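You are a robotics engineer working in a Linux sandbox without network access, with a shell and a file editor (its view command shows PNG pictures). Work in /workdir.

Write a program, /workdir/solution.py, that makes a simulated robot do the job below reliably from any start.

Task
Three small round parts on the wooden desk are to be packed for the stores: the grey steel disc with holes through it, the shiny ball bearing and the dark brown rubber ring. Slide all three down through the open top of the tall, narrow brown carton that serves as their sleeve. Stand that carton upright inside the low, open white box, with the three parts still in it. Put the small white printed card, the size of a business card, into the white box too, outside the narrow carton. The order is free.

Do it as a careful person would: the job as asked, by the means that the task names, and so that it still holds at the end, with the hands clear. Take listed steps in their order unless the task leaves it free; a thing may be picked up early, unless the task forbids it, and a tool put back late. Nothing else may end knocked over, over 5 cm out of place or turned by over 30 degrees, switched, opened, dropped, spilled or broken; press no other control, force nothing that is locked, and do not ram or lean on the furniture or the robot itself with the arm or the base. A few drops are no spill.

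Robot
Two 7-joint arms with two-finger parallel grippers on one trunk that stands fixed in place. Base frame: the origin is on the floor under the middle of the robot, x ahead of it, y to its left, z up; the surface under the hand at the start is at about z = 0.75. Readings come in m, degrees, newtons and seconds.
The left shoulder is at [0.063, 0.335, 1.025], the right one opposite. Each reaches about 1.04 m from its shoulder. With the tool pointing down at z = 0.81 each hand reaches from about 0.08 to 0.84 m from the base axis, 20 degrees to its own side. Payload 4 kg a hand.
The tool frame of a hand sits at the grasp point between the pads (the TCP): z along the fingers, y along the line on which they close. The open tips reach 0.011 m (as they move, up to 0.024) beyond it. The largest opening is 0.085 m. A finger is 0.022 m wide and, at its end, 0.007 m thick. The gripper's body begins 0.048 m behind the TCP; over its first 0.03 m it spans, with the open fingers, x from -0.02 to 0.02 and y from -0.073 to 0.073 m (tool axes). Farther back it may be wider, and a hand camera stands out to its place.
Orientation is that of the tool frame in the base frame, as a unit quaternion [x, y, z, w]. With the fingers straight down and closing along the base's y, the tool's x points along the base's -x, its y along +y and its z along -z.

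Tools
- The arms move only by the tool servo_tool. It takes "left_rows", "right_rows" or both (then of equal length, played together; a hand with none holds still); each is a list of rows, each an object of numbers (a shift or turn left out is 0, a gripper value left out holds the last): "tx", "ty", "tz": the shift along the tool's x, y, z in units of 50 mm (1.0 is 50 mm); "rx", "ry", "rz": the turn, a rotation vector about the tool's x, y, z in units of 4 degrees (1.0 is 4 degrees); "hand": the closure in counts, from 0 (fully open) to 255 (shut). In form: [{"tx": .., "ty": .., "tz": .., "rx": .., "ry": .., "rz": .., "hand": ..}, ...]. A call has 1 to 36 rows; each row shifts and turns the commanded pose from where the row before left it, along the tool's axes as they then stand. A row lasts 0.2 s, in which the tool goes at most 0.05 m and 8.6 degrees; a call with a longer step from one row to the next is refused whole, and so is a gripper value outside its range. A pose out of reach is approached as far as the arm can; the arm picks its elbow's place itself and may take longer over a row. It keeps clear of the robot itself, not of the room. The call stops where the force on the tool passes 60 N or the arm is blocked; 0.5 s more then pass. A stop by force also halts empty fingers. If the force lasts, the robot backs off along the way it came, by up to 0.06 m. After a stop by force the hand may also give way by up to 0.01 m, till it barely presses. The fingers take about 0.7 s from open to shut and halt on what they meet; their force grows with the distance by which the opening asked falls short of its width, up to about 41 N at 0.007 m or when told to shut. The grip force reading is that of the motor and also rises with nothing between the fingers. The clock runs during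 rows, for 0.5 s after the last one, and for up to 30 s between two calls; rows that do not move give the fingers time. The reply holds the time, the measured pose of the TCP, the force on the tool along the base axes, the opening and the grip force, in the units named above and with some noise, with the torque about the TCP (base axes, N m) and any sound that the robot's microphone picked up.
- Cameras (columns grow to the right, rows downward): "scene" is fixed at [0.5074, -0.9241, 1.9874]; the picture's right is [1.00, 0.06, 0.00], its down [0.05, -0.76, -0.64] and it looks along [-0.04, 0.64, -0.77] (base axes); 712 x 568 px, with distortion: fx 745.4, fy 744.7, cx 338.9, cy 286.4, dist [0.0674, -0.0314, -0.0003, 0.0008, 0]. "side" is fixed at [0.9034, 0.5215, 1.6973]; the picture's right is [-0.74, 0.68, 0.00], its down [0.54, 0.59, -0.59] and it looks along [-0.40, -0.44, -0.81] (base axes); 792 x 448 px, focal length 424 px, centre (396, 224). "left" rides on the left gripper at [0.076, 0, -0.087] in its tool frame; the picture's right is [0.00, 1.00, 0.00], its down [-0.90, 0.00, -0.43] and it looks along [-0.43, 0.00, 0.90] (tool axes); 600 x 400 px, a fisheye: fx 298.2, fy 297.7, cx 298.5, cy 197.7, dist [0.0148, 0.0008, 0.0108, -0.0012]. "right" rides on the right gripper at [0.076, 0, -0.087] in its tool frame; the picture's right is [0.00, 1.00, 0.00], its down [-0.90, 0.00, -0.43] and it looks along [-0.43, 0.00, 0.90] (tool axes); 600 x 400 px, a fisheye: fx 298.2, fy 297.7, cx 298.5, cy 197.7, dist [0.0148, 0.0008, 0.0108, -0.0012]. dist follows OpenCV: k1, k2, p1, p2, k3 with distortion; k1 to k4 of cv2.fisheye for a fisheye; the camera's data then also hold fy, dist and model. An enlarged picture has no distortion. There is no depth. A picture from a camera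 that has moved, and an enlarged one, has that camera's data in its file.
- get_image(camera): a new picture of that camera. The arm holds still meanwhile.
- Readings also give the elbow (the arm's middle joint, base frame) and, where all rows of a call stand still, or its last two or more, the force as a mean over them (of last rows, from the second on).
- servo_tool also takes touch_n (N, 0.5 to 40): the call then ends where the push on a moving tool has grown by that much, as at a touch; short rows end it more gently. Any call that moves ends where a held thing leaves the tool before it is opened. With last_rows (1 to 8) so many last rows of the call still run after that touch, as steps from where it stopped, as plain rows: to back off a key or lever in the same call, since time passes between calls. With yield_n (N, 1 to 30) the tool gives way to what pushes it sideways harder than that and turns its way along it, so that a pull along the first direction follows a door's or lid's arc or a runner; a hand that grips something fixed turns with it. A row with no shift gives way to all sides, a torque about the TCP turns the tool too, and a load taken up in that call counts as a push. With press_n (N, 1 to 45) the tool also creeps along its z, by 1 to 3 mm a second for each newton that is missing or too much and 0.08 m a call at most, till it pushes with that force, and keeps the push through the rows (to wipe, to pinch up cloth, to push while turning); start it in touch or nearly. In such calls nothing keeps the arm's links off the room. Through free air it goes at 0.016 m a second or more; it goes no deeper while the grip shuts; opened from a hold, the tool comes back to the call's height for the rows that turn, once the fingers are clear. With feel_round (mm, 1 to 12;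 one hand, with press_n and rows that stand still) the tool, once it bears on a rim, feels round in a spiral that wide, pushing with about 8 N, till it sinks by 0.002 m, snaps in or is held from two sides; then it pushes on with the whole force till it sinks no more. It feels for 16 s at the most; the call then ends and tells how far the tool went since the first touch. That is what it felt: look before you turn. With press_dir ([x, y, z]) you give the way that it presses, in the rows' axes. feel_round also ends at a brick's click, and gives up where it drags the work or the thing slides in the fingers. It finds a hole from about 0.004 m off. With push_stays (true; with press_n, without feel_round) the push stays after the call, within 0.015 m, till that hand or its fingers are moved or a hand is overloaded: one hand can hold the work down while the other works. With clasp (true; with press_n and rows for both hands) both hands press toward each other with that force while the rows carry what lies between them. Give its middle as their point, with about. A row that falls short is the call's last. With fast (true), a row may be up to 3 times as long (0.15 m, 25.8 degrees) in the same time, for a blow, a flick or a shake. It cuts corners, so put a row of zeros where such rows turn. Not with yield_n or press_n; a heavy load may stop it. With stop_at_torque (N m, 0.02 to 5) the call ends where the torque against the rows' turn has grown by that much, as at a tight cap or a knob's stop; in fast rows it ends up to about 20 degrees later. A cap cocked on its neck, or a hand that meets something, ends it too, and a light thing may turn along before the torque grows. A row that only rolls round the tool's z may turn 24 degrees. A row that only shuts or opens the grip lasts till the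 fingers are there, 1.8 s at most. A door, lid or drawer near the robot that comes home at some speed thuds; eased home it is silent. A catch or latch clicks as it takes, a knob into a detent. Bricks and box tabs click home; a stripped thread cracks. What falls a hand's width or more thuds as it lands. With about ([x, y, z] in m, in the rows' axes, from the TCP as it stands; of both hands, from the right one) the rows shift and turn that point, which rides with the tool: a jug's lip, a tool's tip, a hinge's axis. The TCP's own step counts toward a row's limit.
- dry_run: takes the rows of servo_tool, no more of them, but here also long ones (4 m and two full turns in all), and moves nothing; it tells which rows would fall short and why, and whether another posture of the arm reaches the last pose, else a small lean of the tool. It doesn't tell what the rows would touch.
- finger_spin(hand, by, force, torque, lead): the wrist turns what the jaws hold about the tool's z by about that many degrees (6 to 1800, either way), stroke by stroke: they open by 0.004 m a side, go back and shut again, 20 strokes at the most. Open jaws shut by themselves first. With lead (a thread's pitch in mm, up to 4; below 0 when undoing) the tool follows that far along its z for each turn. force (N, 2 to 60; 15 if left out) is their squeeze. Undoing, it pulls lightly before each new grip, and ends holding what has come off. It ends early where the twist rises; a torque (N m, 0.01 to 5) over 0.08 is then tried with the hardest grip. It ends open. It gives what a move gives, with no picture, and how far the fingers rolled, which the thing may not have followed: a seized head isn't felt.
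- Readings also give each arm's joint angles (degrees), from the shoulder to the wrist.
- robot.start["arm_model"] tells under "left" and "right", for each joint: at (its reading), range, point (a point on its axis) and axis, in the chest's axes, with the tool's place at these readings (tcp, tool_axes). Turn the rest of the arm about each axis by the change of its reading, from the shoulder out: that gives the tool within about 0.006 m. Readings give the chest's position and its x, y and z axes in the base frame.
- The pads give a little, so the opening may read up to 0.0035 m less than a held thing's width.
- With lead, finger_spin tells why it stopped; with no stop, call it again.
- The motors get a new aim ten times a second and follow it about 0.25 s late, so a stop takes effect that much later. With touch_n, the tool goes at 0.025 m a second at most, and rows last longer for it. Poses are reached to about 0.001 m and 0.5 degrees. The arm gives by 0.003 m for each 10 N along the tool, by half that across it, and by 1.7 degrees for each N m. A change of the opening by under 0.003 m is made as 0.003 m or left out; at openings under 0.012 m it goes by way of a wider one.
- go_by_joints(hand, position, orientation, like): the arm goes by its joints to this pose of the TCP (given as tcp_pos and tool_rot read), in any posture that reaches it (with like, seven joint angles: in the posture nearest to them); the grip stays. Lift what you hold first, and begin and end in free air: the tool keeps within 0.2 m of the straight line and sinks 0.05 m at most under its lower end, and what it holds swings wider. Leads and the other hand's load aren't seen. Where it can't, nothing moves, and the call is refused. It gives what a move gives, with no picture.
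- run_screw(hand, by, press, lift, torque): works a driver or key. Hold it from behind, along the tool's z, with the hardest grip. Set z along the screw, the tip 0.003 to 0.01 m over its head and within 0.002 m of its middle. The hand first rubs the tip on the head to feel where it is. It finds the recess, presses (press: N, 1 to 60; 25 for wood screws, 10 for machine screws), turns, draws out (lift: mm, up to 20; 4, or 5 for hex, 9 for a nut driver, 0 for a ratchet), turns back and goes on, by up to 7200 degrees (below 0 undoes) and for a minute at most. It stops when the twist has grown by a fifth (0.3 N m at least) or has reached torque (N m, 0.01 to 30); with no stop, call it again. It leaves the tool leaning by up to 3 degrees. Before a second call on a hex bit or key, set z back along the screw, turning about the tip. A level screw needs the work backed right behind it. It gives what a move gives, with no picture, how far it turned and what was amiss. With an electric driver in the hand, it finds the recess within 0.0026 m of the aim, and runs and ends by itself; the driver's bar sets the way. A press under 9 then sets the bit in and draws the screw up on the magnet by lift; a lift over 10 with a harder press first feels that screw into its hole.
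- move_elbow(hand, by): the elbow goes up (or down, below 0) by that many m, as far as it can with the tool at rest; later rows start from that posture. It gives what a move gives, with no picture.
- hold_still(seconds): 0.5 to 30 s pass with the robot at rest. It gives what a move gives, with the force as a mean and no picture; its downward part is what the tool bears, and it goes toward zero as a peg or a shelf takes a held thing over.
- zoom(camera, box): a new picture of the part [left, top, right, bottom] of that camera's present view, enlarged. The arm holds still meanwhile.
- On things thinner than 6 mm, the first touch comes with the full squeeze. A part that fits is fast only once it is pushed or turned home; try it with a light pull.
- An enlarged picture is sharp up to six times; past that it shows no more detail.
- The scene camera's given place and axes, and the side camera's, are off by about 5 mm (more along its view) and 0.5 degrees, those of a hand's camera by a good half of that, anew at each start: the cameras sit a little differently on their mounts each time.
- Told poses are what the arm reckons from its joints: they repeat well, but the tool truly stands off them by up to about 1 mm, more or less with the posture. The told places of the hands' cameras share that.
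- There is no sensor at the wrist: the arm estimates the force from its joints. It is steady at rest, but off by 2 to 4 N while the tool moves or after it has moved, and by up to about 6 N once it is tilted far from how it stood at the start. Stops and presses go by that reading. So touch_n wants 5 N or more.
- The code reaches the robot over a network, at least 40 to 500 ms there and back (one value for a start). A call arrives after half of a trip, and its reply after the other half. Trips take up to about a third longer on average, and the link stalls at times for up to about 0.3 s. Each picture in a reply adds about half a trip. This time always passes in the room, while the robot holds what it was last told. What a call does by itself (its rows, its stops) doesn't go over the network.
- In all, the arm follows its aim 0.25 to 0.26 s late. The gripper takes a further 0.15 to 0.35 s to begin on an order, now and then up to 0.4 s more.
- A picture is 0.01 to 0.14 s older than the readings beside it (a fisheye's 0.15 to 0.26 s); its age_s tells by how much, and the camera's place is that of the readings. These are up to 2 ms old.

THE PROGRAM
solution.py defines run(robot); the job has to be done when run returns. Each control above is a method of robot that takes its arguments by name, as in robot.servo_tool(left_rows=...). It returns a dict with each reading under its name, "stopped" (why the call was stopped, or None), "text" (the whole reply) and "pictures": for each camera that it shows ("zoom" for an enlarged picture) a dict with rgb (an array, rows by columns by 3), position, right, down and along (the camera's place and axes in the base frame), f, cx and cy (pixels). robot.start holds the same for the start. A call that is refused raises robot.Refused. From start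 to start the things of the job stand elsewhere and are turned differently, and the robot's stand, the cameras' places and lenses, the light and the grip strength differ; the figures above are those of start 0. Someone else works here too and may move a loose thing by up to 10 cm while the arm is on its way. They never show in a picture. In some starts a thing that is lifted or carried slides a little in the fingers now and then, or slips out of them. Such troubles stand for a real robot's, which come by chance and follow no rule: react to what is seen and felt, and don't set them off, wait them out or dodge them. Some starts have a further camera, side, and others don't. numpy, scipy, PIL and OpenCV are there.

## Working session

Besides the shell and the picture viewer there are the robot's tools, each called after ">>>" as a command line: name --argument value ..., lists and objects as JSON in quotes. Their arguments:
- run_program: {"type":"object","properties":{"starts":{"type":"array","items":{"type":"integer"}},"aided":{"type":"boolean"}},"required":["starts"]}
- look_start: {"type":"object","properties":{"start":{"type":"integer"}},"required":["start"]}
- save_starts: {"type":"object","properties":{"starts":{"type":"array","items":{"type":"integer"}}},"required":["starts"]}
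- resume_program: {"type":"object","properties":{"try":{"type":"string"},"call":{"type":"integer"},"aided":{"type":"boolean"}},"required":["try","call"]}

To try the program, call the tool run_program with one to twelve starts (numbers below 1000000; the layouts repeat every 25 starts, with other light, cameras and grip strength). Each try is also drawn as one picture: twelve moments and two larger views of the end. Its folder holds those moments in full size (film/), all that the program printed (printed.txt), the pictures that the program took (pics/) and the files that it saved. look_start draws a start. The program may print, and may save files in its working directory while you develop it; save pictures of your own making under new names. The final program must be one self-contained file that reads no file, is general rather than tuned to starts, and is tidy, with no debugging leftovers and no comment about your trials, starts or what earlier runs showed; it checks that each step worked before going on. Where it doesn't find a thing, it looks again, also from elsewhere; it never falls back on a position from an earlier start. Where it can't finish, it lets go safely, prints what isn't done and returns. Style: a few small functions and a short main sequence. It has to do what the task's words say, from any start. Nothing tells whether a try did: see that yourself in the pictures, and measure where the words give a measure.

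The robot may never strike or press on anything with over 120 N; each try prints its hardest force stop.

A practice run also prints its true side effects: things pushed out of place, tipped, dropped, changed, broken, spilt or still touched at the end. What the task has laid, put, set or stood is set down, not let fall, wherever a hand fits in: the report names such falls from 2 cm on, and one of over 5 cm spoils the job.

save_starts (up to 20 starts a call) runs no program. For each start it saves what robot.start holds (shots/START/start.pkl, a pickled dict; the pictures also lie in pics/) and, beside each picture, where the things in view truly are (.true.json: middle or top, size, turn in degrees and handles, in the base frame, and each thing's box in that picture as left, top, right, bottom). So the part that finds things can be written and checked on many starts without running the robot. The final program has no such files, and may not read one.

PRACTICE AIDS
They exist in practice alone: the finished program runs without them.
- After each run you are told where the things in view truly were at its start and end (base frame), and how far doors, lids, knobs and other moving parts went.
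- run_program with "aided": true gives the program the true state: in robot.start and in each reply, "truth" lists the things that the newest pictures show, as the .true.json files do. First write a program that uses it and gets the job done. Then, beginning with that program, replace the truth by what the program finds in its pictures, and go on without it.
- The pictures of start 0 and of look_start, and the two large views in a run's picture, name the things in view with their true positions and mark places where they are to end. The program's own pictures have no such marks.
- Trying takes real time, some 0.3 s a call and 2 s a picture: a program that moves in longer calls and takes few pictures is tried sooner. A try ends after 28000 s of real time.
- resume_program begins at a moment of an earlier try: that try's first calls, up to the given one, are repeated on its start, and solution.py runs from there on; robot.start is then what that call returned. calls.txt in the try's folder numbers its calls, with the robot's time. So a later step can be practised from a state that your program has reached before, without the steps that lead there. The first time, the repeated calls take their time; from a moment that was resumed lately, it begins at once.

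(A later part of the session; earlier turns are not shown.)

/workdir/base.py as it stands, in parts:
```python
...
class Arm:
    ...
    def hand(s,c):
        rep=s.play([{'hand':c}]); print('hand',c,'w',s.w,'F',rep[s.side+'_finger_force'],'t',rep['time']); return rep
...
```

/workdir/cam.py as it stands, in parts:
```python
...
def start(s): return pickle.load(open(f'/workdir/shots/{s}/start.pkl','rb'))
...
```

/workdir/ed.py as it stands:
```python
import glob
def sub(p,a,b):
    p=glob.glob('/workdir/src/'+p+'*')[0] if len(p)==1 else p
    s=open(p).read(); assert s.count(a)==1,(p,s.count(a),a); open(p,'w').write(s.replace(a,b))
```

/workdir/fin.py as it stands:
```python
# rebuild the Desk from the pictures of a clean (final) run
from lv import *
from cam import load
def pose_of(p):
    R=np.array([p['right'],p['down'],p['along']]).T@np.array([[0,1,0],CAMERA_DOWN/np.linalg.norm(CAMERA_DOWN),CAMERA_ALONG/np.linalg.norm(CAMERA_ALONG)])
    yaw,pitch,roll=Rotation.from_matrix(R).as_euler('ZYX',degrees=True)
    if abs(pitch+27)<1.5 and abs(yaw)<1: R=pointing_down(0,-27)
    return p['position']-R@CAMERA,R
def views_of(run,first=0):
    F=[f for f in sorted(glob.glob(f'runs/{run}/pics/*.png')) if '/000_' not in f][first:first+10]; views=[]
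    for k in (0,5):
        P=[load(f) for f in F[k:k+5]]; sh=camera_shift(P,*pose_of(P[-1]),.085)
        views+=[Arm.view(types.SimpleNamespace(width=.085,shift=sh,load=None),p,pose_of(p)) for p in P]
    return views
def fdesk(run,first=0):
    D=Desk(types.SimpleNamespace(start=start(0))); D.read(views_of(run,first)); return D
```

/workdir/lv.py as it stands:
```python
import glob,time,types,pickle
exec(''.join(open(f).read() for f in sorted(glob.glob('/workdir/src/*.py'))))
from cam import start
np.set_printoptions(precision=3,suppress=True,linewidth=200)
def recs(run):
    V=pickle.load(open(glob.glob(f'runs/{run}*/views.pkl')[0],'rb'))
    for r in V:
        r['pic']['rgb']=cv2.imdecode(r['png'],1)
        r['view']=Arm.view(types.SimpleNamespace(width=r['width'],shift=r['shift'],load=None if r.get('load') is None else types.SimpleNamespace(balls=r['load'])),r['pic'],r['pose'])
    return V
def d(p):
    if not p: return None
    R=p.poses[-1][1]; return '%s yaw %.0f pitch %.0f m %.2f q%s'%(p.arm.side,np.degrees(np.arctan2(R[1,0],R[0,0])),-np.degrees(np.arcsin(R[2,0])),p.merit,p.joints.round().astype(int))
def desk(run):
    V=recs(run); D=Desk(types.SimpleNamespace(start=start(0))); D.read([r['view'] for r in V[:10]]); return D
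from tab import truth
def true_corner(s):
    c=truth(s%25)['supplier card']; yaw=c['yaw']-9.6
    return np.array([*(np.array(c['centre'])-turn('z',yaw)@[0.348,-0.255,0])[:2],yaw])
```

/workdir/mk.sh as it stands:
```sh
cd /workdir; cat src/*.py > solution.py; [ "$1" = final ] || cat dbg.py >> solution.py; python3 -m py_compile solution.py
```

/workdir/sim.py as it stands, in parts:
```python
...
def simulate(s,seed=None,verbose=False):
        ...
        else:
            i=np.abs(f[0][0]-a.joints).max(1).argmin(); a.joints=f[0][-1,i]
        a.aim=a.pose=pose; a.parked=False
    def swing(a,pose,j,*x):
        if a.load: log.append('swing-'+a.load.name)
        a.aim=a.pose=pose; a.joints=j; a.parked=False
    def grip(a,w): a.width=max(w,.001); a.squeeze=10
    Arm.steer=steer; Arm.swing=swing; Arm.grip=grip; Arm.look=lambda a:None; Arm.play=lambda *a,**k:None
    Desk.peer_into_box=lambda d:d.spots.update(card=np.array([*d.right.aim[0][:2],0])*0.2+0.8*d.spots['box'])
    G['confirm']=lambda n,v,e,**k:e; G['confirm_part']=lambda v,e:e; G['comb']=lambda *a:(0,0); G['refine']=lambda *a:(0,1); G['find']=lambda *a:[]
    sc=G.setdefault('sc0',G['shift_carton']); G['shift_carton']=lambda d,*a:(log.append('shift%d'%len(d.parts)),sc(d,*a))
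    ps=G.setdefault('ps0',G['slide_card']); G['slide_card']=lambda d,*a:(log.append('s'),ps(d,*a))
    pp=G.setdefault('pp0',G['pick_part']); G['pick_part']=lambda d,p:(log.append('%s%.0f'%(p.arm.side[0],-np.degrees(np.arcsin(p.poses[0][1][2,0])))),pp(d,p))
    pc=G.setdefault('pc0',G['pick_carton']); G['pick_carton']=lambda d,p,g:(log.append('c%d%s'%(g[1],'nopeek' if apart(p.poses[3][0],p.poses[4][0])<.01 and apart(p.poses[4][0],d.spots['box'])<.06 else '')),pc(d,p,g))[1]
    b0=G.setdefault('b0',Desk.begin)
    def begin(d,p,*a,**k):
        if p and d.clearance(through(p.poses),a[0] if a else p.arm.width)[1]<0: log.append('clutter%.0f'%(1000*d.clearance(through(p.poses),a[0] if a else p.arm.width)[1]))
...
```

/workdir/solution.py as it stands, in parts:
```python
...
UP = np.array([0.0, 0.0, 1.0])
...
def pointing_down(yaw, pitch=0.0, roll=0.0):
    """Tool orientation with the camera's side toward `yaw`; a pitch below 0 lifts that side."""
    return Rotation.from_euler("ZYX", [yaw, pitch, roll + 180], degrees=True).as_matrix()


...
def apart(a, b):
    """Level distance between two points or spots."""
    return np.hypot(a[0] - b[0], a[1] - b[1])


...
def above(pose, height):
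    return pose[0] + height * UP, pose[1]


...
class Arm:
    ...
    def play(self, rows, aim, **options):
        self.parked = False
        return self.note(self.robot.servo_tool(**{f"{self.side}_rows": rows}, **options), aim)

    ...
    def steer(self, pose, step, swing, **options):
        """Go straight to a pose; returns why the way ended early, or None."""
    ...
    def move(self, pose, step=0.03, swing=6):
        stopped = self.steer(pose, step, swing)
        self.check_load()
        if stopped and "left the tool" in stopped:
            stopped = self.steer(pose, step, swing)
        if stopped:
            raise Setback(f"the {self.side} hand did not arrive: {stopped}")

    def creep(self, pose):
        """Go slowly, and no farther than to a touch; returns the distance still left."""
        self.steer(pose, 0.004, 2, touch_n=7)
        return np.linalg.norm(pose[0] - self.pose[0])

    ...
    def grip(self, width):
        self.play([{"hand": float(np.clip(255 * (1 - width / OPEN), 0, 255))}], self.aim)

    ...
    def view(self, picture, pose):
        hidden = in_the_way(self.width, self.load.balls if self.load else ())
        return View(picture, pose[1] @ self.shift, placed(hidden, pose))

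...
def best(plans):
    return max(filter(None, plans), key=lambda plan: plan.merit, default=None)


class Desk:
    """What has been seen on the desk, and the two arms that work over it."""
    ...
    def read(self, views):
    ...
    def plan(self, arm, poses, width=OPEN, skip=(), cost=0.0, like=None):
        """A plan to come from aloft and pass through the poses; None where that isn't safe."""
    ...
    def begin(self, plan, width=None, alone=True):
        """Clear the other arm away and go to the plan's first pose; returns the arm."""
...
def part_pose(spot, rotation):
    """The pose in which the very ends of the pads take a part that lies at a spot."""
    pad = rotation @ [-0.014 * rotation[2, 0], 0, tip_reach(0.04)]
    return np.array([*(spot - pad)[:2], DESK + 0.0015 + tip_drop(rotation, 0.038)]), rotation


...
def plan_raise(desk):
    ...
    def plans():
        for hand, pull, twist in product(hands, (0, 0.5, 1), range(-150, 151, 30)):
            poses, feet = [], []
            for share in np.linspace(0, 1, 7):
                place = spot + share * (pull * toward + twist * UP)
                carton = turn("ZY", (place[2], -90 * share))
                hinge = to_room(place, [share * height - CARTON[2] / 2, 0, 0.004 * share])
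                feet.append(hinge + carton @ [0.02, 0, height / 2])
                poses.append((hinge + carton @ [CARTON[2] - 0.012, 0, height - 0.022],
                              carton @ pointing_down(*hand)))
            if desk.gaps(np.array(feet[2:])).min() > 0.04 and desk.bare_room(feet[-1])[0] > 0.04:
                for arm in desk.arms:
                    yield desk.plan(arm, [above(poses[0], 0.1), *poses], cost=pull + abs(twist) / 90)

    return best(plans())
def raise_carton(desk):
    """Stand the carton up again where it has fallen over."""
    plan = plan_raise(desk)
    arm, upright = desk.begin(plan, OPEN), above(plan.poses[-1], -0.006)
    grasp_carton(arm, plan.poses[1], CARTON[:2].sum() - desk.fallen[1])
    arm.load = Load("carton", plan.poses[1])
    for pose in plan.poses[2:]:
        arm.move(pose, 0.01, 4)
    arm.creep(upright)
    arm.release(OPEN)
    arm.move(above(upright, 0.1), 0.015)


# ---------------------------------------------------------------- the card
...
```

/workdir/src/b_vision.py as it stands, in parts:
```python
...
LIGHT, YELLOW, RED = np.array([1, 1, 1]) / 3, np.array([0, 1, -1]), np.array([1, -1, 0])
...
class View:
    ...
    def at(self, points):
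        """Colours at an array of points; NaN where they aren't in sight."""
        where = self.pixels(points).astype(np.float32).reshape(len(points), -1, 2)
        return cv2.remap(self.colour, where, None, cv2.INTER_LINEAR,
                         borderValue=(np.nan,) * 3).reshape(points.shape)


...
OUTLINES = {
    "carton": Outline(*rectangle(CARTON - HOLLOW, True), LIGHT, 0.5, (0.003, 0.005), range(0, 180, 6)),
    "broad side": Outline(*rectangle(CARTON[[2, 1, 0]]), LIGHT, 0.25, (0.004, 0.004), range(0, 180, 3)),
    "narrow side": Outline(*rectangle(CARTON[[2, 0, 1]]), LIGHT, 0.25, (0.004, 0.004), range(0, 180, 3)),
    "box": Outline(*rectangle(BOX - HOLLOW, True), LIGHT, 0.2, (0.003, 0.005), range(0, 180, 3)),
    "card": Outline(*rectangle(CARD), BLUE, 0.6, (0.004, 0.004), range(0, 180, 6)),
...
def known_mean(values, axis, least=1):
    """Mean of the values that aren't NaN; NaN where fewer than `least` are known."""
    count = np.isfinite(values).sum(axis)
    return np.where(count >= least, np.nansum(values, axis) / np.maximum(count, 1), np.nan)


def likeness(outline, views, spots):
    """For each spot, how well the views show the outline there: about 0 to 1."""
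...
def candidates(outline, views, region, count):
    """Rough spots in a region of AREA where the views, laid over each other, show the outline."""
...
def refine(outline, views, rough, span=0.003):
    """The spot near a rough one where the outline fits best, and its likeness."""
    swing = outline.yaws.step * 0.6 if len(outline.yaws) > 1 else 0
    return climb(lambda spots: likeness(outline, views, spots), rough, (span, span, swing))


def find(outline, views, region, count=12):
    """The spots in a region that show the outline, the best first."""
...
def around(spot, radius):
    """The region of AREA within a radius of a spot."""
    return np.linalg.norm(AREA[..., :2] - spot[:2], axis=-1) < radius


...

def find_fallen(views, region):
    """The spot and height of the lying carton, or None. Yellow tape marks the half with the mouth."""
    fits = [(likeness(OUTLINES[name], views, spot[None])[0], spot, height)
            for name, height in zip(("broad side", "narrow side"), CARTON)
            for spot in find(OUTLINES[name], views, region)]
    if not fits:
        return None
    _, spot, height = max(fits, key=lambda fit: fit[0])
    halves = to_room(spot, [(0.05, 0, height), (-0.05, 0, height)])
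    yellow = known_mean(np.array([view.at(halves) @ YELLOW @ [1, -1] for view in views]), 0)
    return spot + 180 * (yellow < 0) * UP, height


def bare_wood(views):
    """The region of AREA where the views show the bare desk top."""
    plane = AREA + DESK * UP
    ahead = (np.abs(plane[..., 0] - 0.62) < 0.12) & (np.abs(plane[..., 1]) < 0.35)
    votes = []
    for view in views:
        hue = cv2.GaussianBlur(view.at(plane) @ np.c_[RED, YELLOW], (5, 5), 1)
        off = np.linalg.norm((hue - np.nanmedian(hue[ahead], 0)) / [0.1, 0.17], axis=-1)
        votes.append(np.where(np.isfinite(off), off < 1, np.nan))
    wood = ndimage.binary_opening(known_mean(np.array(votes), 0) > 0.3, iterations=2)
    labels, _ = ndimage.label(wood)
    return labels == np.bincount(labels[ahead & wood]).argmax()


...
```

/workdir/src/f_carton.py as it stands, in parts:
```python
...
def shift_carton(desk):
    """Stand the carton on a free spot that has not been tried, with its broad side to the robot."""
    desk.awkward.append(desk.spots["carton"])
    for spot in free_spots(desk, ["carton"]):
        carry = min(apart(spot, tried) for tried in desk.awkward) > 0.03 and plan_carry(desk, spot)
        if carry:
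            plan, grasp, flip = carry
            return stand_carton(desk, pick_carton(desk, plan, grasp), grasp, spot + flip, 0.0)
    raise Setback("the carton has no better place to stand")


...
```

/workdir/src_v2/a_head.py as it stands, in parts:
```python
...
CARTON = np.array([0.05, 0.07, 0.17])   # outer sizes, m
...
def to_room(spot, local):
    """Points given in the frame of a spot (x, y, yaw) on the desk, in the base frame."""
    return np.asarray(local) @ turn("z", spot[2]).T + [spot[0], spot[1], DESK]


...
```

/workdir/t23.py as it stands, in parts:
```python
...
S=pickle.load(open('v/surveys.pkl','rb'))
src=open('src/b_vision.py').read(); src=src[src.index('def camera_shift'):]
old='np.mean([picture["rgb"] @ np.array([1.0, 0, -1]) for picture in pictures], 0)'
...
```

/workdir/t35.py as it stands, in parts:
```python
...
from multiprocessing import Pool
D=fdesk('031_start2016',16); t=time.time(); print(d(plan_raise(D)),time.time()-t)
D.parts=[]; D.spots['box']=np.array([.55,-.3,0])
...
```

```bash
cd /workdir && cat > t39.py <<'E'
from fin import *
S=[('2016',views_of('031_start2016',16))]
for s in (125,127,140,141,145,148):
    V=[r for r in recs('032_start%d'%s) if 'survey' in r['stack'] and 'peer_into_box' not in r['stack']]
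    S.append((s,[r['view'] for r in V[10:20]]))
for s,V in S:
    for n,h in zip(('broad side','narrow side'),CARTON):
        O=OUTLINES[n]
        for r in candidates(O,V,around(np.array([.65,0]),.4),8):
            p,sc=refine(O,V,r)
            if sc>.33:
                y=[v.at(to_room(p,[(.05,0,h),(-.05,0,h)]))@YELLOW@[1,-1] for v in V]
                print(s,n,p,'%.2f'%sc,np.round([refine(replace(O,**k),V,p)[1] for k in (dict(step=.12),dict(tone=None,step=.25),dict(tone=np.array([1,0,0]),step=.15),dict(step=.15,reach=(.003,.008)))],2),'y %.2f'%np.nanmean(y))
E
python3 t39.py
```

```text
2016 broad side [ 0.666  0.17  75.169] 0.53 [0.65 0.76 0.7  0.58] y 0.41
2016 broad side [ 0.874 -0.061 84.169] 0.40 [0.48 0.49 0.44 0.5 ] y -0.00
2016 broad side [ 0.872 -0.11  84.281] 0.34 [0.41 0.4  0.37 0.39] y -0.00
2016 narrow side [ 0.877 -0.06  83.888] 0.39 [0.44 0.52 0.42 0.38] y -0.00
125 broad side [ 0.847  0.042 86.438] 0.40 [0.47 0.48 0.42 0.45] y -0.00
125 broad side [ 0.844 -0.008 87.844] 0.41 [0.44 0.48 0.42 0.43] y -0.00
125 narrow side [ 0.607  0.345 90.956] 0.51 [0.69 0.72 0.76 0.67] y 0.38
125 narrow side [ 0.848  0.038 89.025] 0.33 [0.39 0.49 0.35 0.35] y -0.00
125 narrow side [  0.614  -0.301 153.731] 0.35 [0.46 0.45 0.42 0.47] y 0.04
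127 broad side [ 0.507  0.289 84.844] 0.65 [0.79 0.78 0.78 0.77] y 0.28
127 broad side [ 0.887 -0.085 78.694] 0.37 [0.49 0.5  0.42 0.5 ] y -0.00
127 narrow side [ 0.888 -0.083 82.819] 0.34 [0.41 0.46 0.36 0.37] y -0.00
140 narrow side [  0.543   0.136 145.238] 0.56 [0.71 0.8  0.72 0.61] y 0.22
141 broad side [ 0.619 -0.02  78.169] 0.82 [0.97 0.95 0.9  0.94] y -0.33
141 broad side [ 0.878 -0.063 84.506] 0.36 [0.47 0.48 0.41 0.5 ] y -0.01
141 narrow side [ 0.88  -0.062 84.169] 0.39 [0.46 0.5  0.42 0.41] y 0.00
145 broad side [ 0.684 -0.044 12.338] 0.90 [0.99 0.98 0.97 0.97] y 0.35
145 broad side [ 0.844 -0.133 92.925] 0.46 [0.55 0.53 0.51 0.53] y -0.00
145 narrow side [ 0.791  0.341 13.912] 0.37 [0.39 0.39 0.38 0.38] y 0.01
148 broad side [ 0.898 -0.008 85.762] 0.39 [0.48 0.47 0.43 0.5 ] y -0.00
148 narrow side [  0.625   0.277 102.562] 0.66 [0.87 0.85 0.86 0.84] y 0.40
148 narrow side [ 0.895 -0.012 87.919] 0.34 [0.41 0.49 0.38 0.35] y -0.00
```

```bash
cd /workdir && python3 - <<'E'
from ed import sub
s=open('src/b_vision.py').read()
a=s.index('def find_fallen('); b=s.index('def bare_wood(')
s=s[:a]+'''def find_fallen(views, region):
    """The spot and height of the lying carton, or None. Yellow tape marks the half with the mouth."""
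    fits = []
    for name, height in zip(("broad side", "narrow side"), CARTON):
        for spot in find(OUTLINES[name], views, region):
            halves = to_room(spot, [(0.05, 0, height), (-0.05, 0, height)])
            tape = known_mean(np.array([view.at(halves) @ YELLOW @ [1, -1] for view in views]), 0)
            if abs(tape) > 0.12:
                score = likeness(OUTLINES[name], views, spot[None])[0]
                fits.append((score, spot + 180 * (tape < 0) * UP, height))
    return max(fits, key=lambda fit: fit[0])[1:] if fits else None


'''+s[b:]
s=s.replace('LIGHT, 0.25, (0.004, 0.004), range(0, 180, 3))','LIGHT, 0.15, (0.004, 0.004), range(0, 180, 3))')
open('src/b_vision.py','w').write(s)
sub('f','''                for arm in desk.arms:
                    yield desk.plan(arm, [above(poses[0], 0.1), *poses], cost=pull + abs(twist) / 90)
''','''                cost = pull + abs(twist) / 90 + abs(abs(hand[1]) - 45) / 30
                yield from (desk.plan(arm, [above(poses[0], 0.1), *poses], cost=cost) for arm in desk.arms)
''')
sub('f','''    arm.move(above(upright, 0.1), 0.015)
''','''    arm.move(above(upright, 0.1), 0.015)
    print("The carton had fallen over: a part that rolled off the desk would go unnoticed.")
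''')
E
bash mk.sh; awk 'length>110' solution.py | head -5 | cut -c1-140
```

```text
        around = cv2.blur(np.nan_to_num(tone), (31, 31)) / (cv2.blur(1.0 * np.isfinite(tone), (31, 31)) + 1e-9)
        return self.shoulder + (UPPER_ARM * upper + FOREARM * lower + HAND * flange) @ UP, flange * [-1, -1, 1]
            if 'centre' in t and t['name'] in ('narrow carton', 'small white box', 'supplier card', 'threading die', 'ball bearing', 'oil se
                if o and (np.linalg.norm(np.subtract(o['centre'], t['centre'])) > 0.0025 or abs(o.get('tilt', 0) - t.get('tilt', 0)) > 2):
                        d = Rotation.from_quat(s.last[side + '_tool_rot']).inv().apply(np.subtract(t['centre'], s.last[side + '_tcp_pos']))
```

>>> run_program --starts '[2021,2016,150,151,153,155,156,159,160,163,168,172]' --aided true

```text
start 2021: the program ran to its end; ended at 1079 s after 447 calls; force stops 0; side effects: none; picture: runs/033_start2021/film.png
truly, at the start (base frame, m): threading die middle [0.591, 0.064, 0.757], turned -113.0 degrees; narrow carton middle [0.473, 0.16, 0.835], turned -179.0 degrees; ball bearing middle [0.696, 0.093, 0.756], turned -131.0 degrees; oil seal middle [0.715, -0.242, 0.754], turned -83.0 degrees; small white box top [0.554, -0.198, 0.754], turned -89.0 degrees; supplier card middle [0.725, 0.236, 0.75], turned 12.0 degrees; small white box middle [0.554, -0.198, 0.785], turned -89.0 degrees
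truly, at the end (base frame, m): threading die middle [0.511, -0.211, 0.776], turned 92.0 degrees; narrow carton middle [0.52, -0.199, 0.839], turned -178.0 degrees; ball bearing middle [0.534, -0.193, 0.777], turned 93.0 degrees; oil seal middle [0.52, -0.188, 0.801], turned 56.0 degrees; small white box top [0.554, -0.198, 0.754], turned -89.0 degrees; supplier card middle [0.589, -0.188, 0.754], turned -179.0 degrees; small white box middle [0.554, -0.198, 0.785], turned -89.0 degrees
truly, parts that move: far pedestal top drawer slides from 0 (shut) to 400 (open) mm: 20 at the start, 20 to 20 on the way, 20 at the end; desk chair seat turns from -170 (shut) to 170 (open) degrees: -0 at the start, -0 to -0 on the way, -0 at the end
Looking again: the card is not in the right hand
Done.

start 2016: the program ran to its end; ended at 966 s after 511 calls; force stops 0; side effects: none; picture: runs/033_start2016/film.png
truly, at the start (base frame, m): threading die middle [0.471, 0.126, 0.757], turned 40.0 degrees; narrow carton middle [0.633, 0.056, 0.835], turned 76.0 degrees; ball bearing middle [0.56, -0.04, 0.756], turned 164.0 degrees; oil seal middle [0.586, -0.262, 0.754], turned 43.0 degrees; small white box top [0.432, -0.129, 0.754], turned -176.0 degrees; supplier card middle [0.743, 0.235, 0.75], turned 6.0 degrees; small white box middle [0.432, -0.129, 0.785], turned -176.0 degrees
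truly, at the end (base frame, m): threading die middle [0.42, -0.15, 0.776], turned 1.0 degrees; narrow carton middle [0.433, -0.161, 0.839], turned 93.0 degrees; ball bearing middle [0.428, -0.168, 0.777], turned -178.0 degrees; oil seal middle [0.442, -0.152, 0.811], turned 0.0 degrees; small white box top [0.432, -0.129, 0.754], turned -176.0 degrees; supplier card middle [0.421, -0.095, 0.754], turned 94.0 degrees; small white box middle [0.432, -0.129, 0.785], turned -176.0 degrees
truly, parts that move: desk chair seat turns from -170 (shut) to 170 (open) degrees: -0 at the start, -0 to -0 on the way, -0 at the end; far pedestal top drawer slides from 0 (shut) to 400 (open) mm: 20 at the start, 20 to 20 on the way, 20 at the end
Looking again: the part is not in the right hand
Looking again: the left hand did not arrive: it fell short
Looking again: the part is not in the left hand
Done.

start 150: the program ran to its end; ended at 617 s after 304 calls; force stops 0; side effects: none; picture: runs/033_start150/film.png
truly, at the start (base frame, m): threading die middle [0.407, 0.264, 0.757], turned -137.0 degrees; narrow carton middle [0.61, 0.223, 0.835], turned -179.0 degrees; ball bearing middle [0.589, -0.038, 0.756], turned -138.0 degrees; oil seal middle [0.465, 0.139, 0.754], turned -143.0 degrees; small white box top [0.611, -0.322, 0.754], turned -116.0 degrees; supplier card middle [0.695, 0.33, 0.75], turned 9.0 degrees; small white box middle [0.611, -0.322, 0.785], turned -116.0 degrees
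truly, at the end (base frame, m): threading die middle [0.577, -0.316, 0.776], turned 34.0 degrees; narrow carton middle [0.582, -0.308, 0.839], turned 154.0 degrees; ball bearing middle [0.573, -0.291, 0.777], turned 64.0 degrees; oil seal middle [0.578, -0.317, 0.798], turned -70.0 degrees; small white box top [0.611, -0.322, 0.754], turned -116.0 degrees; supplier card middle [0.642, -0.343, 0.754], turned -26.0 degrees; small white box middle [0.611, -0.322, 0.785], turned -116.0 degrees
truly, parts that move: desk chair seat turns from -170 (shut) to 170 (open) degrees: -0 at the start, -0 to -0 on the way, -0 at the end; far pedestal top drawer slides from 0 (shut) to 400 (open) mm: 20 at the start, 20 to 20 on the way, 20 at the end
Done.

start 151: the program ran to its end; ended at 618 s after 298 calls; force stops 0; side effects: none; picture: runs/033_start151/film.png
truly, at the start (base frame, m): threading die middle [0.586, 0.064, 0.757], turned -35.0 degrees; narrow carton middle [0.723, 0.124, 0.835], turned 148.0 degrees; ball bearing middle [0.542, -0.017, 0.756], turned -112.0 degrees; oil seal middle [0.765, 0.044, 0.754], turned 172.0 degrees; small white box top [0.694, -0.107, 0.754], turned -122.0 degrees; supplier card middle [0.744, 0.322, 0.75], turned 13.0 degrees; small white box middle [0.694, -0.107, 0.785], turned -122.0 degrees
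truly, at the end (base frame, m): threading die middle [0.661, -0.084, 0.777], turned 58.0 degrees; narrow carton middle [0.666, -0.089, 0.839], turned 149.0 degrees; ball bearing middle [0.654, -0.11, 0.778], turned 150.0 degrees; oil seal middle [0.681, -0.093, 0.78], turned 64.0 degrees; small white box top [0.694, -0.107, 0.754], turned -122.0 degrees; supplier card middle [0.72, -0.134, 0.754], turned -32.0 degrees; small white box middle [0.694, -0.107, 0.785], turned -122.0 degrees
truly, parts that move: far pedestal top drawer slides from 0 (shut) to 400 (open) mm: 20 at the start, 20 to 20 on the way, 20 at the end; desk chair seat turns from -170 (shut) to 170 (open) degrees: -0 at the start, -0 to -0 on the way, -0 at the end
Done.

start 153: the program ran to its end; ended at 689 s after 350 calls; force stops 0; side effects: none; picture: runs/033_start153/film.png
truly, at the start (base frame, m): threading die middle [0.816, 0.118, 0.757], turned -179.0 degrees; narrow carton middle [0.753, 0.078, 0.835], turned -160.0 degrees; ball bearing middle [0.665, -0.024, 0.756], turned 18.0 degrees; oil seal middle [0.775, 0.203, 0.754], turned -172.0 degrees; small white box top [0.674, -0.212, 0.754], turned -103.0 degrees; supplier card middle [0.782, 0.286, 0.75], turned 14.0 degrees; small white box middle [0.674, -0.212, 0.785], turned -103.0 degrees
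truly, at the end (base frame, m): threading die middle [0.637, -0.205, 0.799], turned 71.0 degrees; narrow carton middle [0.644, -0.204, 0.839], turned 167.0 degrees; ball bearing middle [0.642, -0.208, 0.764], turned -118.0 degrees; oil seal middle [0.643, -0.207, 0.783], turned 35.0 degrees; small white box top [0.674, -0.212, 0.754], turned -103.0 degrees; supplier card middle [0.707, -0.227, 0.754], turned -15.0 degrees; small white box middle [0.674, -0.212, 0.785], turned -103.0 degrees
truly, parts that move: desk chair seat turns from -170 (shut) to 170 (open) degrees: -0 at the start, -0 to -0 on the way, -0 at the end; far pedestal top drawer slides from 0 (shut) to 400 (open) mm: 20 at the start, 20 to 20 on the way, 20 at the end
Looking again: a part is not where it was expected
Done.

start 155: the program ran to its end; ended at 484 s after 266 calls; force stops 0; side effects: none; picture: runs/033_start155/film.png
truly, at the start (base frame, m): threading die middle [0.611, -0.206, 0.757], turned -133.0 degrees; narrow carton middle [0.718, -0.035, 0.835], turned -25.0 degrees; ball bearing middle [0.801, -0.1, 0.756], turned -159.0 degrees; oil seal middle [0.615, -0.065, 0.754], turned -75.0 degrees; small white box top [0.598, -0.346, 0.754], turned 154.0 degrees; supplier card middle [0.79, 0.09, 0.75], turned 5.0 degrees; small white box middle [0.598, -0.346, 0.785], turned 154.0 degrees
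truly, at the end (base frame, m): threading die middle [0.596, -0.375, 0.776], turned -36.0 degrees; narrow carton middle [0.584, -0.376, 0.839], turned -116.0 degrees; ball bearing middle [0.561, -0.366, 0.777], turned -116.0 degrees; oil seal middle [0.577, -0.378, 0.813], turned -42.0 degrees; small white box top [0.598, -0.346, 0.754], turned 154.0 degrees; supplier card middle [0.611, -0.31, 0.754], turned 64.0 degrees; small white box middle [0.598, -0.346, 0.785], turned 154.0 degrees
truly, parts that move: desk chair seat turns from -170 (shut) to 170 (open) degrees: -0 at the start, -0 to -0 on the way, -0 at the end; far pedestal top drawer slides from 0 (shut) to 400 (open) mm: 20 at the start, 20 to 20 on the way, 20 at the end
Done.

start 156: the program ran to its end; ended at 642 s after 275 calls; force stops 0; side effects: none; picture: runs/033_start156/film.png
truly, at the start (base frame, m): threading die middle [0.674, -0.001, 0.757], turned 174.0 degrees; narrow carton middle [0.476, 0.035, 0.835], turned 61.0 degrees; ball bearing middle [0.784, -0.104, 0.756], turned 102.0 degrees; oil seal middle [0.553, -0.046, 0.754], turned 160.0 degrees; small white box top [0.565, -0.233, 0.754], turned 161.0 degrees; supplier card middle [0.78, 0.271, 0.75], turned 10.0 degrees; small white box middle [0.565, -0.233, 0.785], turned 161.0 degrees
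truly, at the end (base frame, m): threading die middle [0.559, -0.258, 0.777], turned -24.0 degrees; narrow carton middle [0.553, -0.264, 0.839], turned 70.0 degrees; ball bearing middle [0.56, -0.277, 0.777], turned 168.0 degrees; oil seal middle [0.559, -0.275, 0.818], turned 160.0 degrees; small white box top [0.565, -0.233, 0.754], turned 161.0 degrees; supplier card middle [0.575, -0.196, 0.754], turned 71.0 degrees; small white box middle [0.565, -0.233, 0.785], turned 161.0 degrees
truly, parts that move: far pedestal top drawer slides from 0 (shut) to 400 (open) mm: 20 at the start, 20 to 20 on the way, 20 at the end; desk chair seat turns from -170 (shut) to 170 (open) degrees: -0 at the start, -0 to -0 on the way, -0 at the end
Done.

start 159: the program ran to its end; ended at 636 s after 298 calls; force stops 0; side effects: none; picture: runs/033_start159/film.png
truly, at the start (base frame, m): threading die middle [0.756, 0.03, 0.757], turned -125.0 degrees; narrow carton middle [0.677, -0.114, 0.835], turned -90.0 degrees; ball bearing middle [0.77, -0.103, 0.756], turned -56.0 degrees; oil seal middle [0.651, 0.194, 0.754], turned 169.0 degrees; small white box top [0.537, -0.135, 0.754], turned -162.0 degrees; supplier card middle [0.747, 0.276, 0.75], turned 15.0 degrees; small white box middle [0.537, -0.135, 0.785], turned -162.0 degrees
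truly, at the end (base frame, m): threading die middle [0.541, -0.183, 0.777], turned -162.0 degrees; narrow carton middle [0.548, -0.167, 0.839], turned 108.0 degrees; ball bearing middle [0.571, -0.158, 0.777], turned 108.0 degrees; oil seal middle [0.536, -0.157, 0.78], turned -161.0 degrees; small white box top [0.537, -0.135, 0.754], turned -162.0 degrees; supplier card middle [0.519, -0.105, 0.754], turned 108.0 degrees; small white box middle [0.537, -0.135, 0.785], turned -162.0 degrees
truly, parts that move: far pedestal top drawer slides from 0 (shut) to 400 (open) mm: 20 at the start, 20 to 20 on the way, 20 at the end; desk chair seat turns from -170 (shut) to 170 (open) degrees: -0 at the start, -0 to -0 on the way, -0 at the end
Done.

start 160: the program ran to its end; ended at 584 s after 269 calls; force stops 0; side effects: none; picture: runs/033_start160/film.png
truly, at the start (base frame, m): threading die middle [0.453, -0.075, 0.757], turned -11.0 degrees; narrow carton middle [0.538, -0.038, 0.835], turned -147.0 degrees; ball bearing middle [0.484, -0.202, 0.756], turned -50.0 degrees; oil seal middle [0.764, 0.001, 0.754], turned 138.0 degrees; small white box top [0.77, -0.17, 0.754], turned -151.0 degrees; supplier card middle [0.754, 0.213, 0.75], turned 9.0 degrees; small white box middle [0.77, -0.17, 0.785], turned -151.0 degrees
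truly, at the end (base frame, m): threading die middle [0.743, -0.146, 0.777], turned 113.0 degrees; narrow carton middle [0.754, -0.142, 0.839], turned -61.0 degrees; ball bearing middle [0.749, -0.143, 0.764], turned -73.0 degrees; oil seal middle [0.768, -0.135, 0.78], turned 168.0 degrees; small white box top [0.77, -0.17, 0.754], turned -151.0 degrees; supplier card middle [0.778, -0.205, 0.754], turned -62.0 degrees; small white box middle [0.77, -0.17, 0.785], turned -151.0 degrees; parts catalogue middle [1.038, -0.111, 0.791], turned -94.0 degrees
truly, parts that move: desk chair seat turns from -170 (shut) to 170 (open) degrees: -0 at the start, -0 to -0 on the way, -0 at the end; far pedestal top drawer slides from 0 (shut) to 400 (open) mm: 20 at the start, 20 to 20 on the way, 20 at the end
Done.

start 163: the program ran to its end; ended at 533 s after 282 calls; force stops 0; side effects: none; picture: runs/033_start163/film.png
truly, at the start (base frame, m): threading die middle [0.448, -0.02, 0.757], turned 123.0 degrees; narrow carton middle [0.532, 0.055, 0.835], turned -25.0 degrees; ball bearing middle [0.703, -0.113, 0.756], turned 32.0 degrees; oil seal middle [0.595, 0.226, 0.754], turned 2.0 degrees; small white box top [0.515, -0.283, 0.754], turned 172.0 degrees; supplier card middle [0.698, 0.297, 0.75], turned 12.0 degrees; small white box middle [0.515, -0.283, 0.785], turned 172.0 degrees
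truly, at the end (base frame, m): threading die middle [0.497, -0.311, 0.788], turned -6.0 degrees; narrow carton middle [0.508, -0.315, 0.839], turned -98.0 degrees; ball bearing middle [0.506, -0.315, 0.764], turned 70.0 degrees; oil seal middle [0.517, -0.319, 0.82], turned -4.0 degrees; small white box top [0.515, -0.282, 0.754], turned 172.0 degrees; supplier card middle [0.514, -0.242, 0.754], turned 82.0 degrees; small white box middle [0.515, -0.282, 0.785], turned 172.0 degrees
truly, parts that move: desk chair seat turns from -170 (shut) to 170 (open) degrees: -0 at the start, -0 to -0 on the way, -0 at the end; far pedestal top drawer slides from 0 (shut) to 400 (open) mm: 20 at the start, 20 to 20 on the way, 20 at the end
Done.

start 168: the program ran to its end; ended at 581 s after 286 calls; force stops 0; side effects: none; picture: runs/033_start168/film.png
truly, at the start (base frame, m): threading die middle [0.494, 0.053, 0.757], turned 74.0 degrees; narrow carton middle [0.712, 0.075, 0.835], turned 126.0 degrees; ball bearing middle [0.531, -0.013, 0.756], turned 113.0 degrees; oil seal middle [0.759, -0.168, 0.754], turned -27.0 degrees; small white box top [0.503, -0.177, 0.754], turned 4.0 degrees; supplier card middle [0.765, 0.186, 0.75], turned 6.0 degrees; small white box middle [0.503, -0.177, 0.785], turned 4.0 degrees
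truly, at the end (base frame, m): threading die middle [0.491, -0.2, 0.776], turned 3.0 degrees; narrow carton middle [0.504, -0.212, 0.839], turned 93.0 degrees; ball bearing middle [0.494, -0.227, 0.777], turned 3.0 degrees; oil seal middle [0.53, -0.211, 0.779], turned -87.0 degrees; small white box top [0.503, -0.177, 0.754], turned 4.0 degrees; supplier card middle [0.492, -0.142, 0.754], turned 94.0 degrees; small white box middle [0.503, -0.177, 0.785], turned 4.0 degrees
truly, parts that move: far pedestal top drawer slides from 0 (shut) to 400 (open) mm: 20 at the start, 20 to 20 on the way, 20 at the end; desk chair seat turns from -170 (shut) to 170 (open) degrees: -0 at the start, -0 to -0 on the way, -0 at the end
Done.

start 172: the program ran to its end; ended at 970 s after 467 calls; force stops 0; side effects: none; picture: runs/033_start172/film.png
truly, at the start (base frame, m): threading die middle [0.751, -0.031, 0.757], turned 173.0 degrees; narrow carton middle [0.624, 0.088, 0.835], turned -99.0 degrees; ball bearing middle [0.712, 0.05, 0.756], turned -171.0 degrees; oil seal middle [0.72, 0.181, 0.754], turned -176.0 degrees; small white box top [0.632, -0.333, 0.754], turned -79.0 degrees; supplier card middle [0.785, 0.26, 0.75], turned 11.0 degrees; small white box middle [0.632, -0.333, 0.785], turned -79.0 degrees
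truly, at the end (base frame, m): threading die middle [0.61, -0.344, 0.777], turned -73.0 degrees; narrow carton middle [0.6, -0.337, 0.839], turned 12.0 degrees; ball bearing middle [0.594, -0.345, 0.778], turned 113.0 degrees; oil seal middle [0.648, 0.272, 0.772], turned -107.0 degrees; small white box top [0.632, -0.333, 0.754], turned -79.0 degrees; supplier card middle [0.665, -0.319, 0.754], turned 11.0 degrees; small white box middle [0.632, -0.333, 0.785], turned -79.0 degrees
truly, parts that move: desk chair seat turns from -170 (shut) to 170 (open) degrees: -0 at the start, -0 to -0 on the way, -0 at the end; far pedestal top drawer slides from 0 (shut) to 400 (open) mm: 20 at the start, 20 to 20 on the way, 20 at the end
Looking again: the part is not in the left hand
Not done: not all three parts were put into the carton
```

```bash
cd /workdir && for s in 172 2016; do echo == $s; grep -B14 -A1 "SETBACK" runs/033_start$s/log.txt | cut -c1-165; done; sed -i 's/<12: continue/<32: continue/' t32.py; python3 t32.py | head -14
```

```text
== 172
[63 151s]    . servo left 1 [0.6144, 0.2081, 1.1199] f [0.9, 1.4, 1.2] w 0.0643 0.1 q [ 12  39  -2  38   1 104  62] 
[64 154s]    . servo left 11 [0.72, 0.1841, 0.83] f [0.7, 0.0, 1.6] w 0.0643 0.0 q [12 62  0 43  0 75 62] 
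[66 155s] FIND near part 1 [  0.72    0.181 -77.07 ]err seal [-0.5  0.3]
[67 157s]    . servo left 2 [0.7186, 0.1814, 0.7998] f [-0.5, 0.5, 1.1] w 0.0643 0.0 q [13 64  0 45  0 71 62] 
[68 159s]    . servo left 7 [0.7188, 0.1814, 0.7743] f [-2.4, 1.6, 2.4] w 0.0643 0.1 q [13 66  0 46  0 68 62] 
[69 162s]    . servo left 1 [0.719, 0.1813, 0.7753] f [-3.0, 1.5, 4.3] w 0.0237 23.1 q [13 65  0 46  0 68 62] 
[70 164s]    . servo left 4 [0.7204, 0.1841, 0.83] f [-0.4, -1.3, 0.0] w 0.0237 23.5 q [12 62  0 43  1 75 62] 
[70 164s]       TRUTH oil seal [0.721, 0.183, 0.809] yaw -179.0 tilt 0  in left tool [ 1.2 -0.3 21. ]
[70 164s] > insert_part
[70 164s] LOWWAY part []
[71 167s]    . servo left 11 [0.6198, 0.2071, 1.106] f [-1.5, 1.3, 1.8] w 0.0179 0.0 q [ 12  39   0  39   0 102  62] thud
[71 167s] HEARD thud
[71 167s] STOPPED stopped in row 11 (left hand): the held thing left the tool; the commanded pose is now the measured one
[71 167s]       TRUTH oil seal [0.615, 0.171, 0.789] yaw -100.0 tilt 73 
[71 167s] SETBACK the part is not in the left hand
[71 167s] > survey
== 2016
[90 189s] FIND near part 1 [  0.586  -0.262 120.308]err seal [ 0.3 -0. ]
[91 190s]    . servo right 2 [0.5858, -0.261, 0.8009] f [0.0, -0.7, 0.2] w 0.0644 0.1 q [13 44  0 92 14 43 97] 
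[92 192s]    . servo right 7 [0.5856, -0.2607, 0.7758] f [-0.9, -1.8, 0.4] w 0.0644 0.0 q [13 46  1 92 14 39 96] 
[93 194s]    . servo right 1 [0.5857, -0.2603, 0.7774] f [-0.9, -1.3, 4.3] w 0.024 22.7 q [13 46  1 92 14 39 96] 
[94 195s]    . servo right 4 [0.5851, -0.2587, 0.8305] f [0.3, 0.1, 0.7] w 0.024 22.7 q [13 41 -1 90 14 46 98] 
[94 195s]       TRUTH oil seal [0.585, -0.26, 0.808] yaw 45.0 tilt 0  in right tool [ 2.8 -0.8 22.4]
[94 195s] > insert_part
[94 195s] LOWWAY part 0.246
[95 197s]    . servo right 6 [0.5848, -0.2585, 0.9967] f [-0.5, -0.6, 0.0] w 0.024 22.1 q [ 12  30  -2  76  11  71 103] 
[95 197s]       TRUTH oil seal [0.585, -0.26, 0.974] yaw 45.0 tilt 0  in right tool [ 2.5 -0.6 22.6]
[96 201s]    . servo right 14 [0.6825, -0.0816, 0.9961] f [-1.0, -1.6, -0.6] w 0.0168 0.1 q [-13  47 -23  76 -50  54 107] thud
[96 201s] HEARD thud
[96 201s] STOPPED stopped in row 14 (right hand): the held thing left the tool; the commanded pose is now the measured one
[96 201s]       TRUTH oil seal [0.852, 0.102, 0.773] yaw -2.0 tilt 58 
[96 201s] SETBACK the part is not in the right hand
[97 202s]    . servo right 5 [0.6815, -0.0816, 1.1201] f [0.5, -1.3, -0.4] w 0.0168 0.0 q [-11  40 -22  65 -46  65  91] 
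--
[117 237s]    . servo right 1 [0.4274, -0.325, 1.12] f [-0.4, -2.0, 1.2] w 0.0852 0.1 q [  2 -12   0 109   1  55  -1] 
[120 240s]    . servo right 4 [0.5871, -0.246, 1.1208] f [0.2, -1.6, 0.1] w 0.0852 0.1 q [  7  12  -6  86   8  56 -16] 
[123 244s]    . servo right 6 [0.748, -0.0658, 1.119] f [0.0, -1.4, -0.1] w 0.0852 0.1 q [ 25  47  -4  29  15  81 -26] 
[126 247s]    . servo right 4 [0.5876, 0.0145, 1.1202] f [0.7, -0.4, 0.8] w 0.0852 0.0 q [ 40  29  -2  60  20  71 -45] 
[129 251s]    . servo right 4 [0.4283, -0.0453, 1.1201] f [-0.2, -1.3, 0.4] w 0.0852 0.1 q [ 47   8  -4  91  24  66 -58] 
[131 253s] FIND box 10 [ 0.432 -0.127  4.069] 0.88 err  box [0.5 1.8] 0.1
[131 253s] FIND carton 10 [ 0.632  0.055 76.312] 0.94 err rton [-0.7  0.9] 0.3
[131 253s] FIND card 10 [0.743 0.236 6.45 ] 0.82 err card [-0.3  1.4] 0.5
[131 253s] FIND part 10 [0.836 0.089 0.   ] 0.69 err seal [-1.5  0.7] 0.0
[131 253s] > pick_part
[132 267s]    . go_by right 0 [0.3498, -0.6503, 1.1498] f [0.3, 0.2, 0.3] w 0.0852 0.1 q [-48   9   3  78  -4  83  22] 
[133 273s]    . go_by left 0 [0.7271, 0.1392, 1.1209] f [-0.3, -0.3, 0.4] w 0.0852 0.0 q [ 26  43  -2  36  26  84 124] 
[134 274s]    . servo left 1 [0.7271, 0.1392, 1.1205] f [-0.3, -0.5, 0.2] w 0.0644 0.1 q [ 26  43  -2  36  26  84 124] 
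[135 277s]    . servo left 11 [0.8313, 0.0827, 0.8458] f [-3.4, -2.6, 13.5] w 0.0668 3.6 q [ 27  73   0  23  28  69 116] 
[135 277s] SETBACK the left hand did not arrive: it fell short
[136 280s]    . servo left 10 [0.7291, 0.1416, 1.1063] f [0.6, 0.0, 0.5] w 0.064 0.1 q [ 25  43  -3  40  27  81 123] 
[136 280s] SETBACK the left hand did not arrive: it fell short
[136 280s] > survey
--
[176 351s] FIND near part 1 [   0.837    0.088 -149.601]err seal [0.  0.4]
[177 353s]    . servo left 3 [0.833, 0.087, 0.8026] f [-0.6, 1.5, 2.4] w 0.064 0.0 q [ 27  75   1  26  26  64 115] 
[178 355s]    . servo left 7 [0.8325, 0.0863, 0.7766] f [-0.7, 1.8, 2.1] w 0.064 0.1 q [ 27  77   2  27  27  62 114] 
[179 356s]    . servo left 1 [0.8324, 0.0859, 0.779] f [-1.2, 1.8, 4.8] w 0.0244 23.5 q [ 27  77   2  27  27  62 114] 
[180 358s]    . servo left 4 [0.8306, 0.0876, 0.832] f [-1.7, -0.1, -0.4] w 0.024 22.1 q [ 27  73   1  26  26  66 116] 
[180 358s]       TRUTH oil seal [0.835, 0.09, 0.805] yaw -45.0 tilt 3  in left tool [ 9.2 -0.2 25.9]
[180 358s] > insert_part
[180 358s] LOWWAY part []
[181 361s]    . servo left 11 [0.7275, 0.1396, 1.1201] f [-1.4, 0.6, 0.1] w 0.024 21.9 q [ 26  43  -2  36  26  84 124] 
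[181 361s]       TRUTH oil seal [0.731, 0.142, 1.093] yaw -45.0 tilt 3  in left tool [ 9.9  0.2 25.6]
[182 363s]    . go_by left 0 [0.6289, 0.1355, 1.0701] f [0.8, 1.3, 1.0] w 0.0168 0.0 q [ 19  44   0  36   0 100 112] thud, thud
[182 363s] HEARD thud, thud
[182 363s] STOPPED stopped (left hand): the held thing left the tool; the commanded pose is now the measured one
[182 363s]       TRUTH oil seal [0.637, 0.102, 0.78] yaw -68.0 tilt 102 
[182 363s] SETBACK the part is not in the left hand
[183 364s]    . servo left 2 [0.5977, 0.1452, 1.1201] f [0.1, -0.5, 1.4] w 0.0168 0.0 q [ 19  39   0  37   0 104 112] 
('die', 60, 'steel in') 1 mean 0 max 0 tiltmax 0
('die', 70, 'empty') 11 mean 30 max 122 tiltmax 90
('die', 70, 'steel in') 4 mean 7 max 21 tiltmax 0
('die', 80, 'empty') 1 mean 122 max 122 tiltmax 90
('ring', 60, 'steel in') 1 mean 0 max 0 tiltmax 0
('ring', 70, 'empty') 8 mean 17 max 65 tiltmax 37
('ring', 70, 'steel in') 9 mean 4 max 17 tiltmax 0
('seal', 70, 'steel in') 16 mean 0 max 0 tiltmax 0
('seal', 80, 'steel in') 1 mean 109 max 109 tiltmax 90

die [(72, 0), (72, 0), (72, 0), (72, 3), (72, 16), (72, 18), (72, 19), (72, 35), (72, 115), (72, 122), (73, 0), (75, 122)]
ring [(68, 11), (71, 21), (72, 0), (72, 0), (72, 0), (72, 0), (72, 36), (72, 65)]
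[['die', 72, (), 0.122, 90, '032_start127'], ['ring', 72, (), 0.065, 37, '032_start137'], ['die', 72, (), 0.115, 90, '032_start140'], ['die', 72, (), 0.035, 0, '032_start141'], ['die', 75, (), 0.122, 90, '032_start145'], ['ring', 71, (), 0.021, 0, '033_start160'], ['ring', 72, (), 0.036, 0, '033_start163']]
```

```bash
cd /workdir && ls -t x*.py e*.py | head -3; cat $(ls -t x*.py | head -1); for d in runs/025* runs/027*; do echo $d; head -c 420 $d/printed.txt | head -6; done 2>/dev/null | head -60
```

```text
x3.py
x2.py
ed.py


def run(robot):
    np.set_printoptions(precision=1,suppress=True)
    desk=Desk(robot); arm=desk.right
    def tr():
        r=arm.play([{}],arm.aim); return [t for t in r['truth'] if t['name']=='oil seal'][0]
    first=True
    for clear in (0,1.5,3,4.5):
        for w in (33,28,24,20,15):
            out=[]
            for pitch in (10,20,10):
                t=tr(); R=pointing_down(0,pitch); pose=above(part_pose(np.array(t['centre']),R),(clear-1.5)/1000)
                if first: desk.begin(desk.plan(arm,[above(pose,.03)])); first=False
                arm.grip(0.064); arm.move(above(pose,0.025)); arm.creep(pose)
                arm.grip(w/1000); arm.steer(above(pose,0.015),0.015,3)
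                arm.play([{'tx':.4},{'tx':-.4},{'ty':.4},{'ty':-.4}],arm.aim); t=tr()
                z=((t['centre']-arm.pose[0])@arm.pose[1]*1000)[2]
                out.append('LOST' if z>30 else '%.1f/%.0fN z%.1f t%d'%(arm.width*1000,arm.squeeze,z,t['tilt']))
                arm.steer(above(pose,0.002),0.01,3); arm.steer(above(pose,0.002),0.01,3); arm.grip(0.064); arm.steer(above(pose,0.025),0.01,3)
            print(clear,w,' | '.join(out))
runs/025_start105
Looking again: INJ part
Looking again: INJ card
Looking again: INJ carton
Done.
runs/025_start106
Looking again: INJ part
Looking again: INJ card
Looking again: INJ carton
Done.
runs/025_start107
Looking again: INJ part
Looking again: INJ card
Looking again: INJ carton
Done.
runs/025_start108
Looking again: INJ part
Looking again: INJ card
Looking again: the box is not where it was expected
Looking again: INJ carton
Done.
runs/025_start109
Looking again: INJ part
Looking again: INJ card
Looking again: the right hand is not free
Looking again: the right hand is not free
Looking again: the right hand is not free
Looking again: the right hand is not free
runs/025_start97
Looking again: INJ part
Looking again: INJ card
Looking again: INJ carton
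Done.
runs/027_start29
0 33 33.6/4N z21.0 t0 | 32.8/5N z22.5 t0 | 33.6/4N z20.6 t0
0 28 LOST | 29.2/8N z22.0 t0 | 29.6/8N z21.7 t0
0 24 26.4/14N z21.8 t0 | 26.4/13N z22.4 t0 | 26.4/14N z22.0 t0
0 20 24.0/22N z22.2 t0 | 24.4/22N z21.7 t0 | 24.4/22N z22.3 t0
0 15 22.0/39N z23.0 t0 | 22.4/39N z23.1 t0 | 22.0/39N z22.4 t0
1.5 33 33.6/3N z23.5 t0 | 33.6/4N z25.3 t0 | 32.8/5N z23.2 t0
runs/027_start54
0 33 LOST | 33.8/3N z20.6 t0 | 33.8/3N z20.5 t0
0 28 29.5/6N z20.7 t0 | 28.1/0N z29.5 t0 | 29.5/6N z21.0 t0
0 24 26.6/11N z21.6 t0 | 26.6/11N z22.7 t0 | 26.6/10N z21.3 t0
0 20 24.8/16N z20.6 t0 | 24.8/16N z23.3 t0 | 24.8/17N z21.4 t0
0 15 24.1/21N z23.2 t1 | 23.8/21N z22.2 t0 | 24.1/20N z20.8 t0
1.5 33 33.1/3N z20.4 t0 | 33.8/3N z20.1 t0 | 32.4/4N z22.5 t0
```

```bash
cd /workdir && cat > x4.py <<'E'


def run(robot):
    desk=Desk(robot); log=open('log.txt','w')
    def tr():
        r=robot.get_image(camera='scene'); return [t for t in r['truth'] if t['name']=='oil seal'][0]
    t=[t for t in robot.start['truth'] if t['name']=='oil seal'][0]; home=np.array(t['centre'])
    T={t['name']:np.array([*t['centre'][:2],t['yaw']]) for t in robot.start['truth'] if 'centre' in t}
    desk.spots={'carton':T['narrow carton'],'box':T['small white box']}; desk.parts=[T['threading die'],T['ball bearing']]
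    plan=best(desk.plan(a,[above(part_pose(home,pointing_down(y,10)),.1),part_pose(home,pointing_down(y,10))],.064) for a in desk.arms for y in range(0,360,15))
    arm=desk.begin(plan,.064); R=plan.poses[0][1]; res={}
    def tr(): return [t for t in arm.play([{}],arm.aim)['truth'] if t['name']=='oil seal'][0]
    def rel(): t=tr(); return (t['centre']-arm.pose[0])@arm.pose[1]*1000,t['tilt']
    rng=np.random.default_rng(int(abs(robot.start['left_tcp_pos'][0])*1e4))
    for rep in range(6):
        for w in rng.permutation([31,25,18,0,-1]):
            t=tr()
            if 20<t['tilt']<160 or apart(t['centre'],home)>.12: print('gone',t['centre'],t['tilt']); print(res); return
            pose=part_pose(np.array(t['centre']),R); back=part_pose(home,R)
            if w<0: pose=above((pose[0]+R@[0,.0145,0],R),.001); back=above((back[0]+R@[0,.0145,0],R),.001)
            arm.grip(0.064 if w>=0 else .022); arm.steer(above(pose,0.02),.02,3); left=arm.creep(pose)
            arm.grip(max(w,0)/1000); arm.steer(above(pose,0.01),0.015,3); a,_=rel(); wd,sq=arm.width,arm.squeeze
            for k in range(3):
                arm.steer(above(back,0.10),0.015,3); arm.steer(above(back,0.03),0.015,3)
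            b,tl=rel(); lost=b[2]>35
            print(rep,w,'left %.1f w %.1f %.0fN'%(left*1000,wd*1000,sq),a.round(1),b.round(1),tl,'LOST %.3f'%apart(tr()['centre'],home) if lost else '',file=log,flush=True)
            res[int(w)]=res.get(int(w),'')+('X' if lost else 's' if b[2]-a[2]>1.2 else '.')
            arm.steer(above(back,0.004),0.01,3); arm.grip(0.064 if w>=0 else .022); arm.steer(above(back,0.025),0.01,3)
    print(res)
E
bash mk.sh final; cat x4.py >> solution.py
```

```text
(no output)
```

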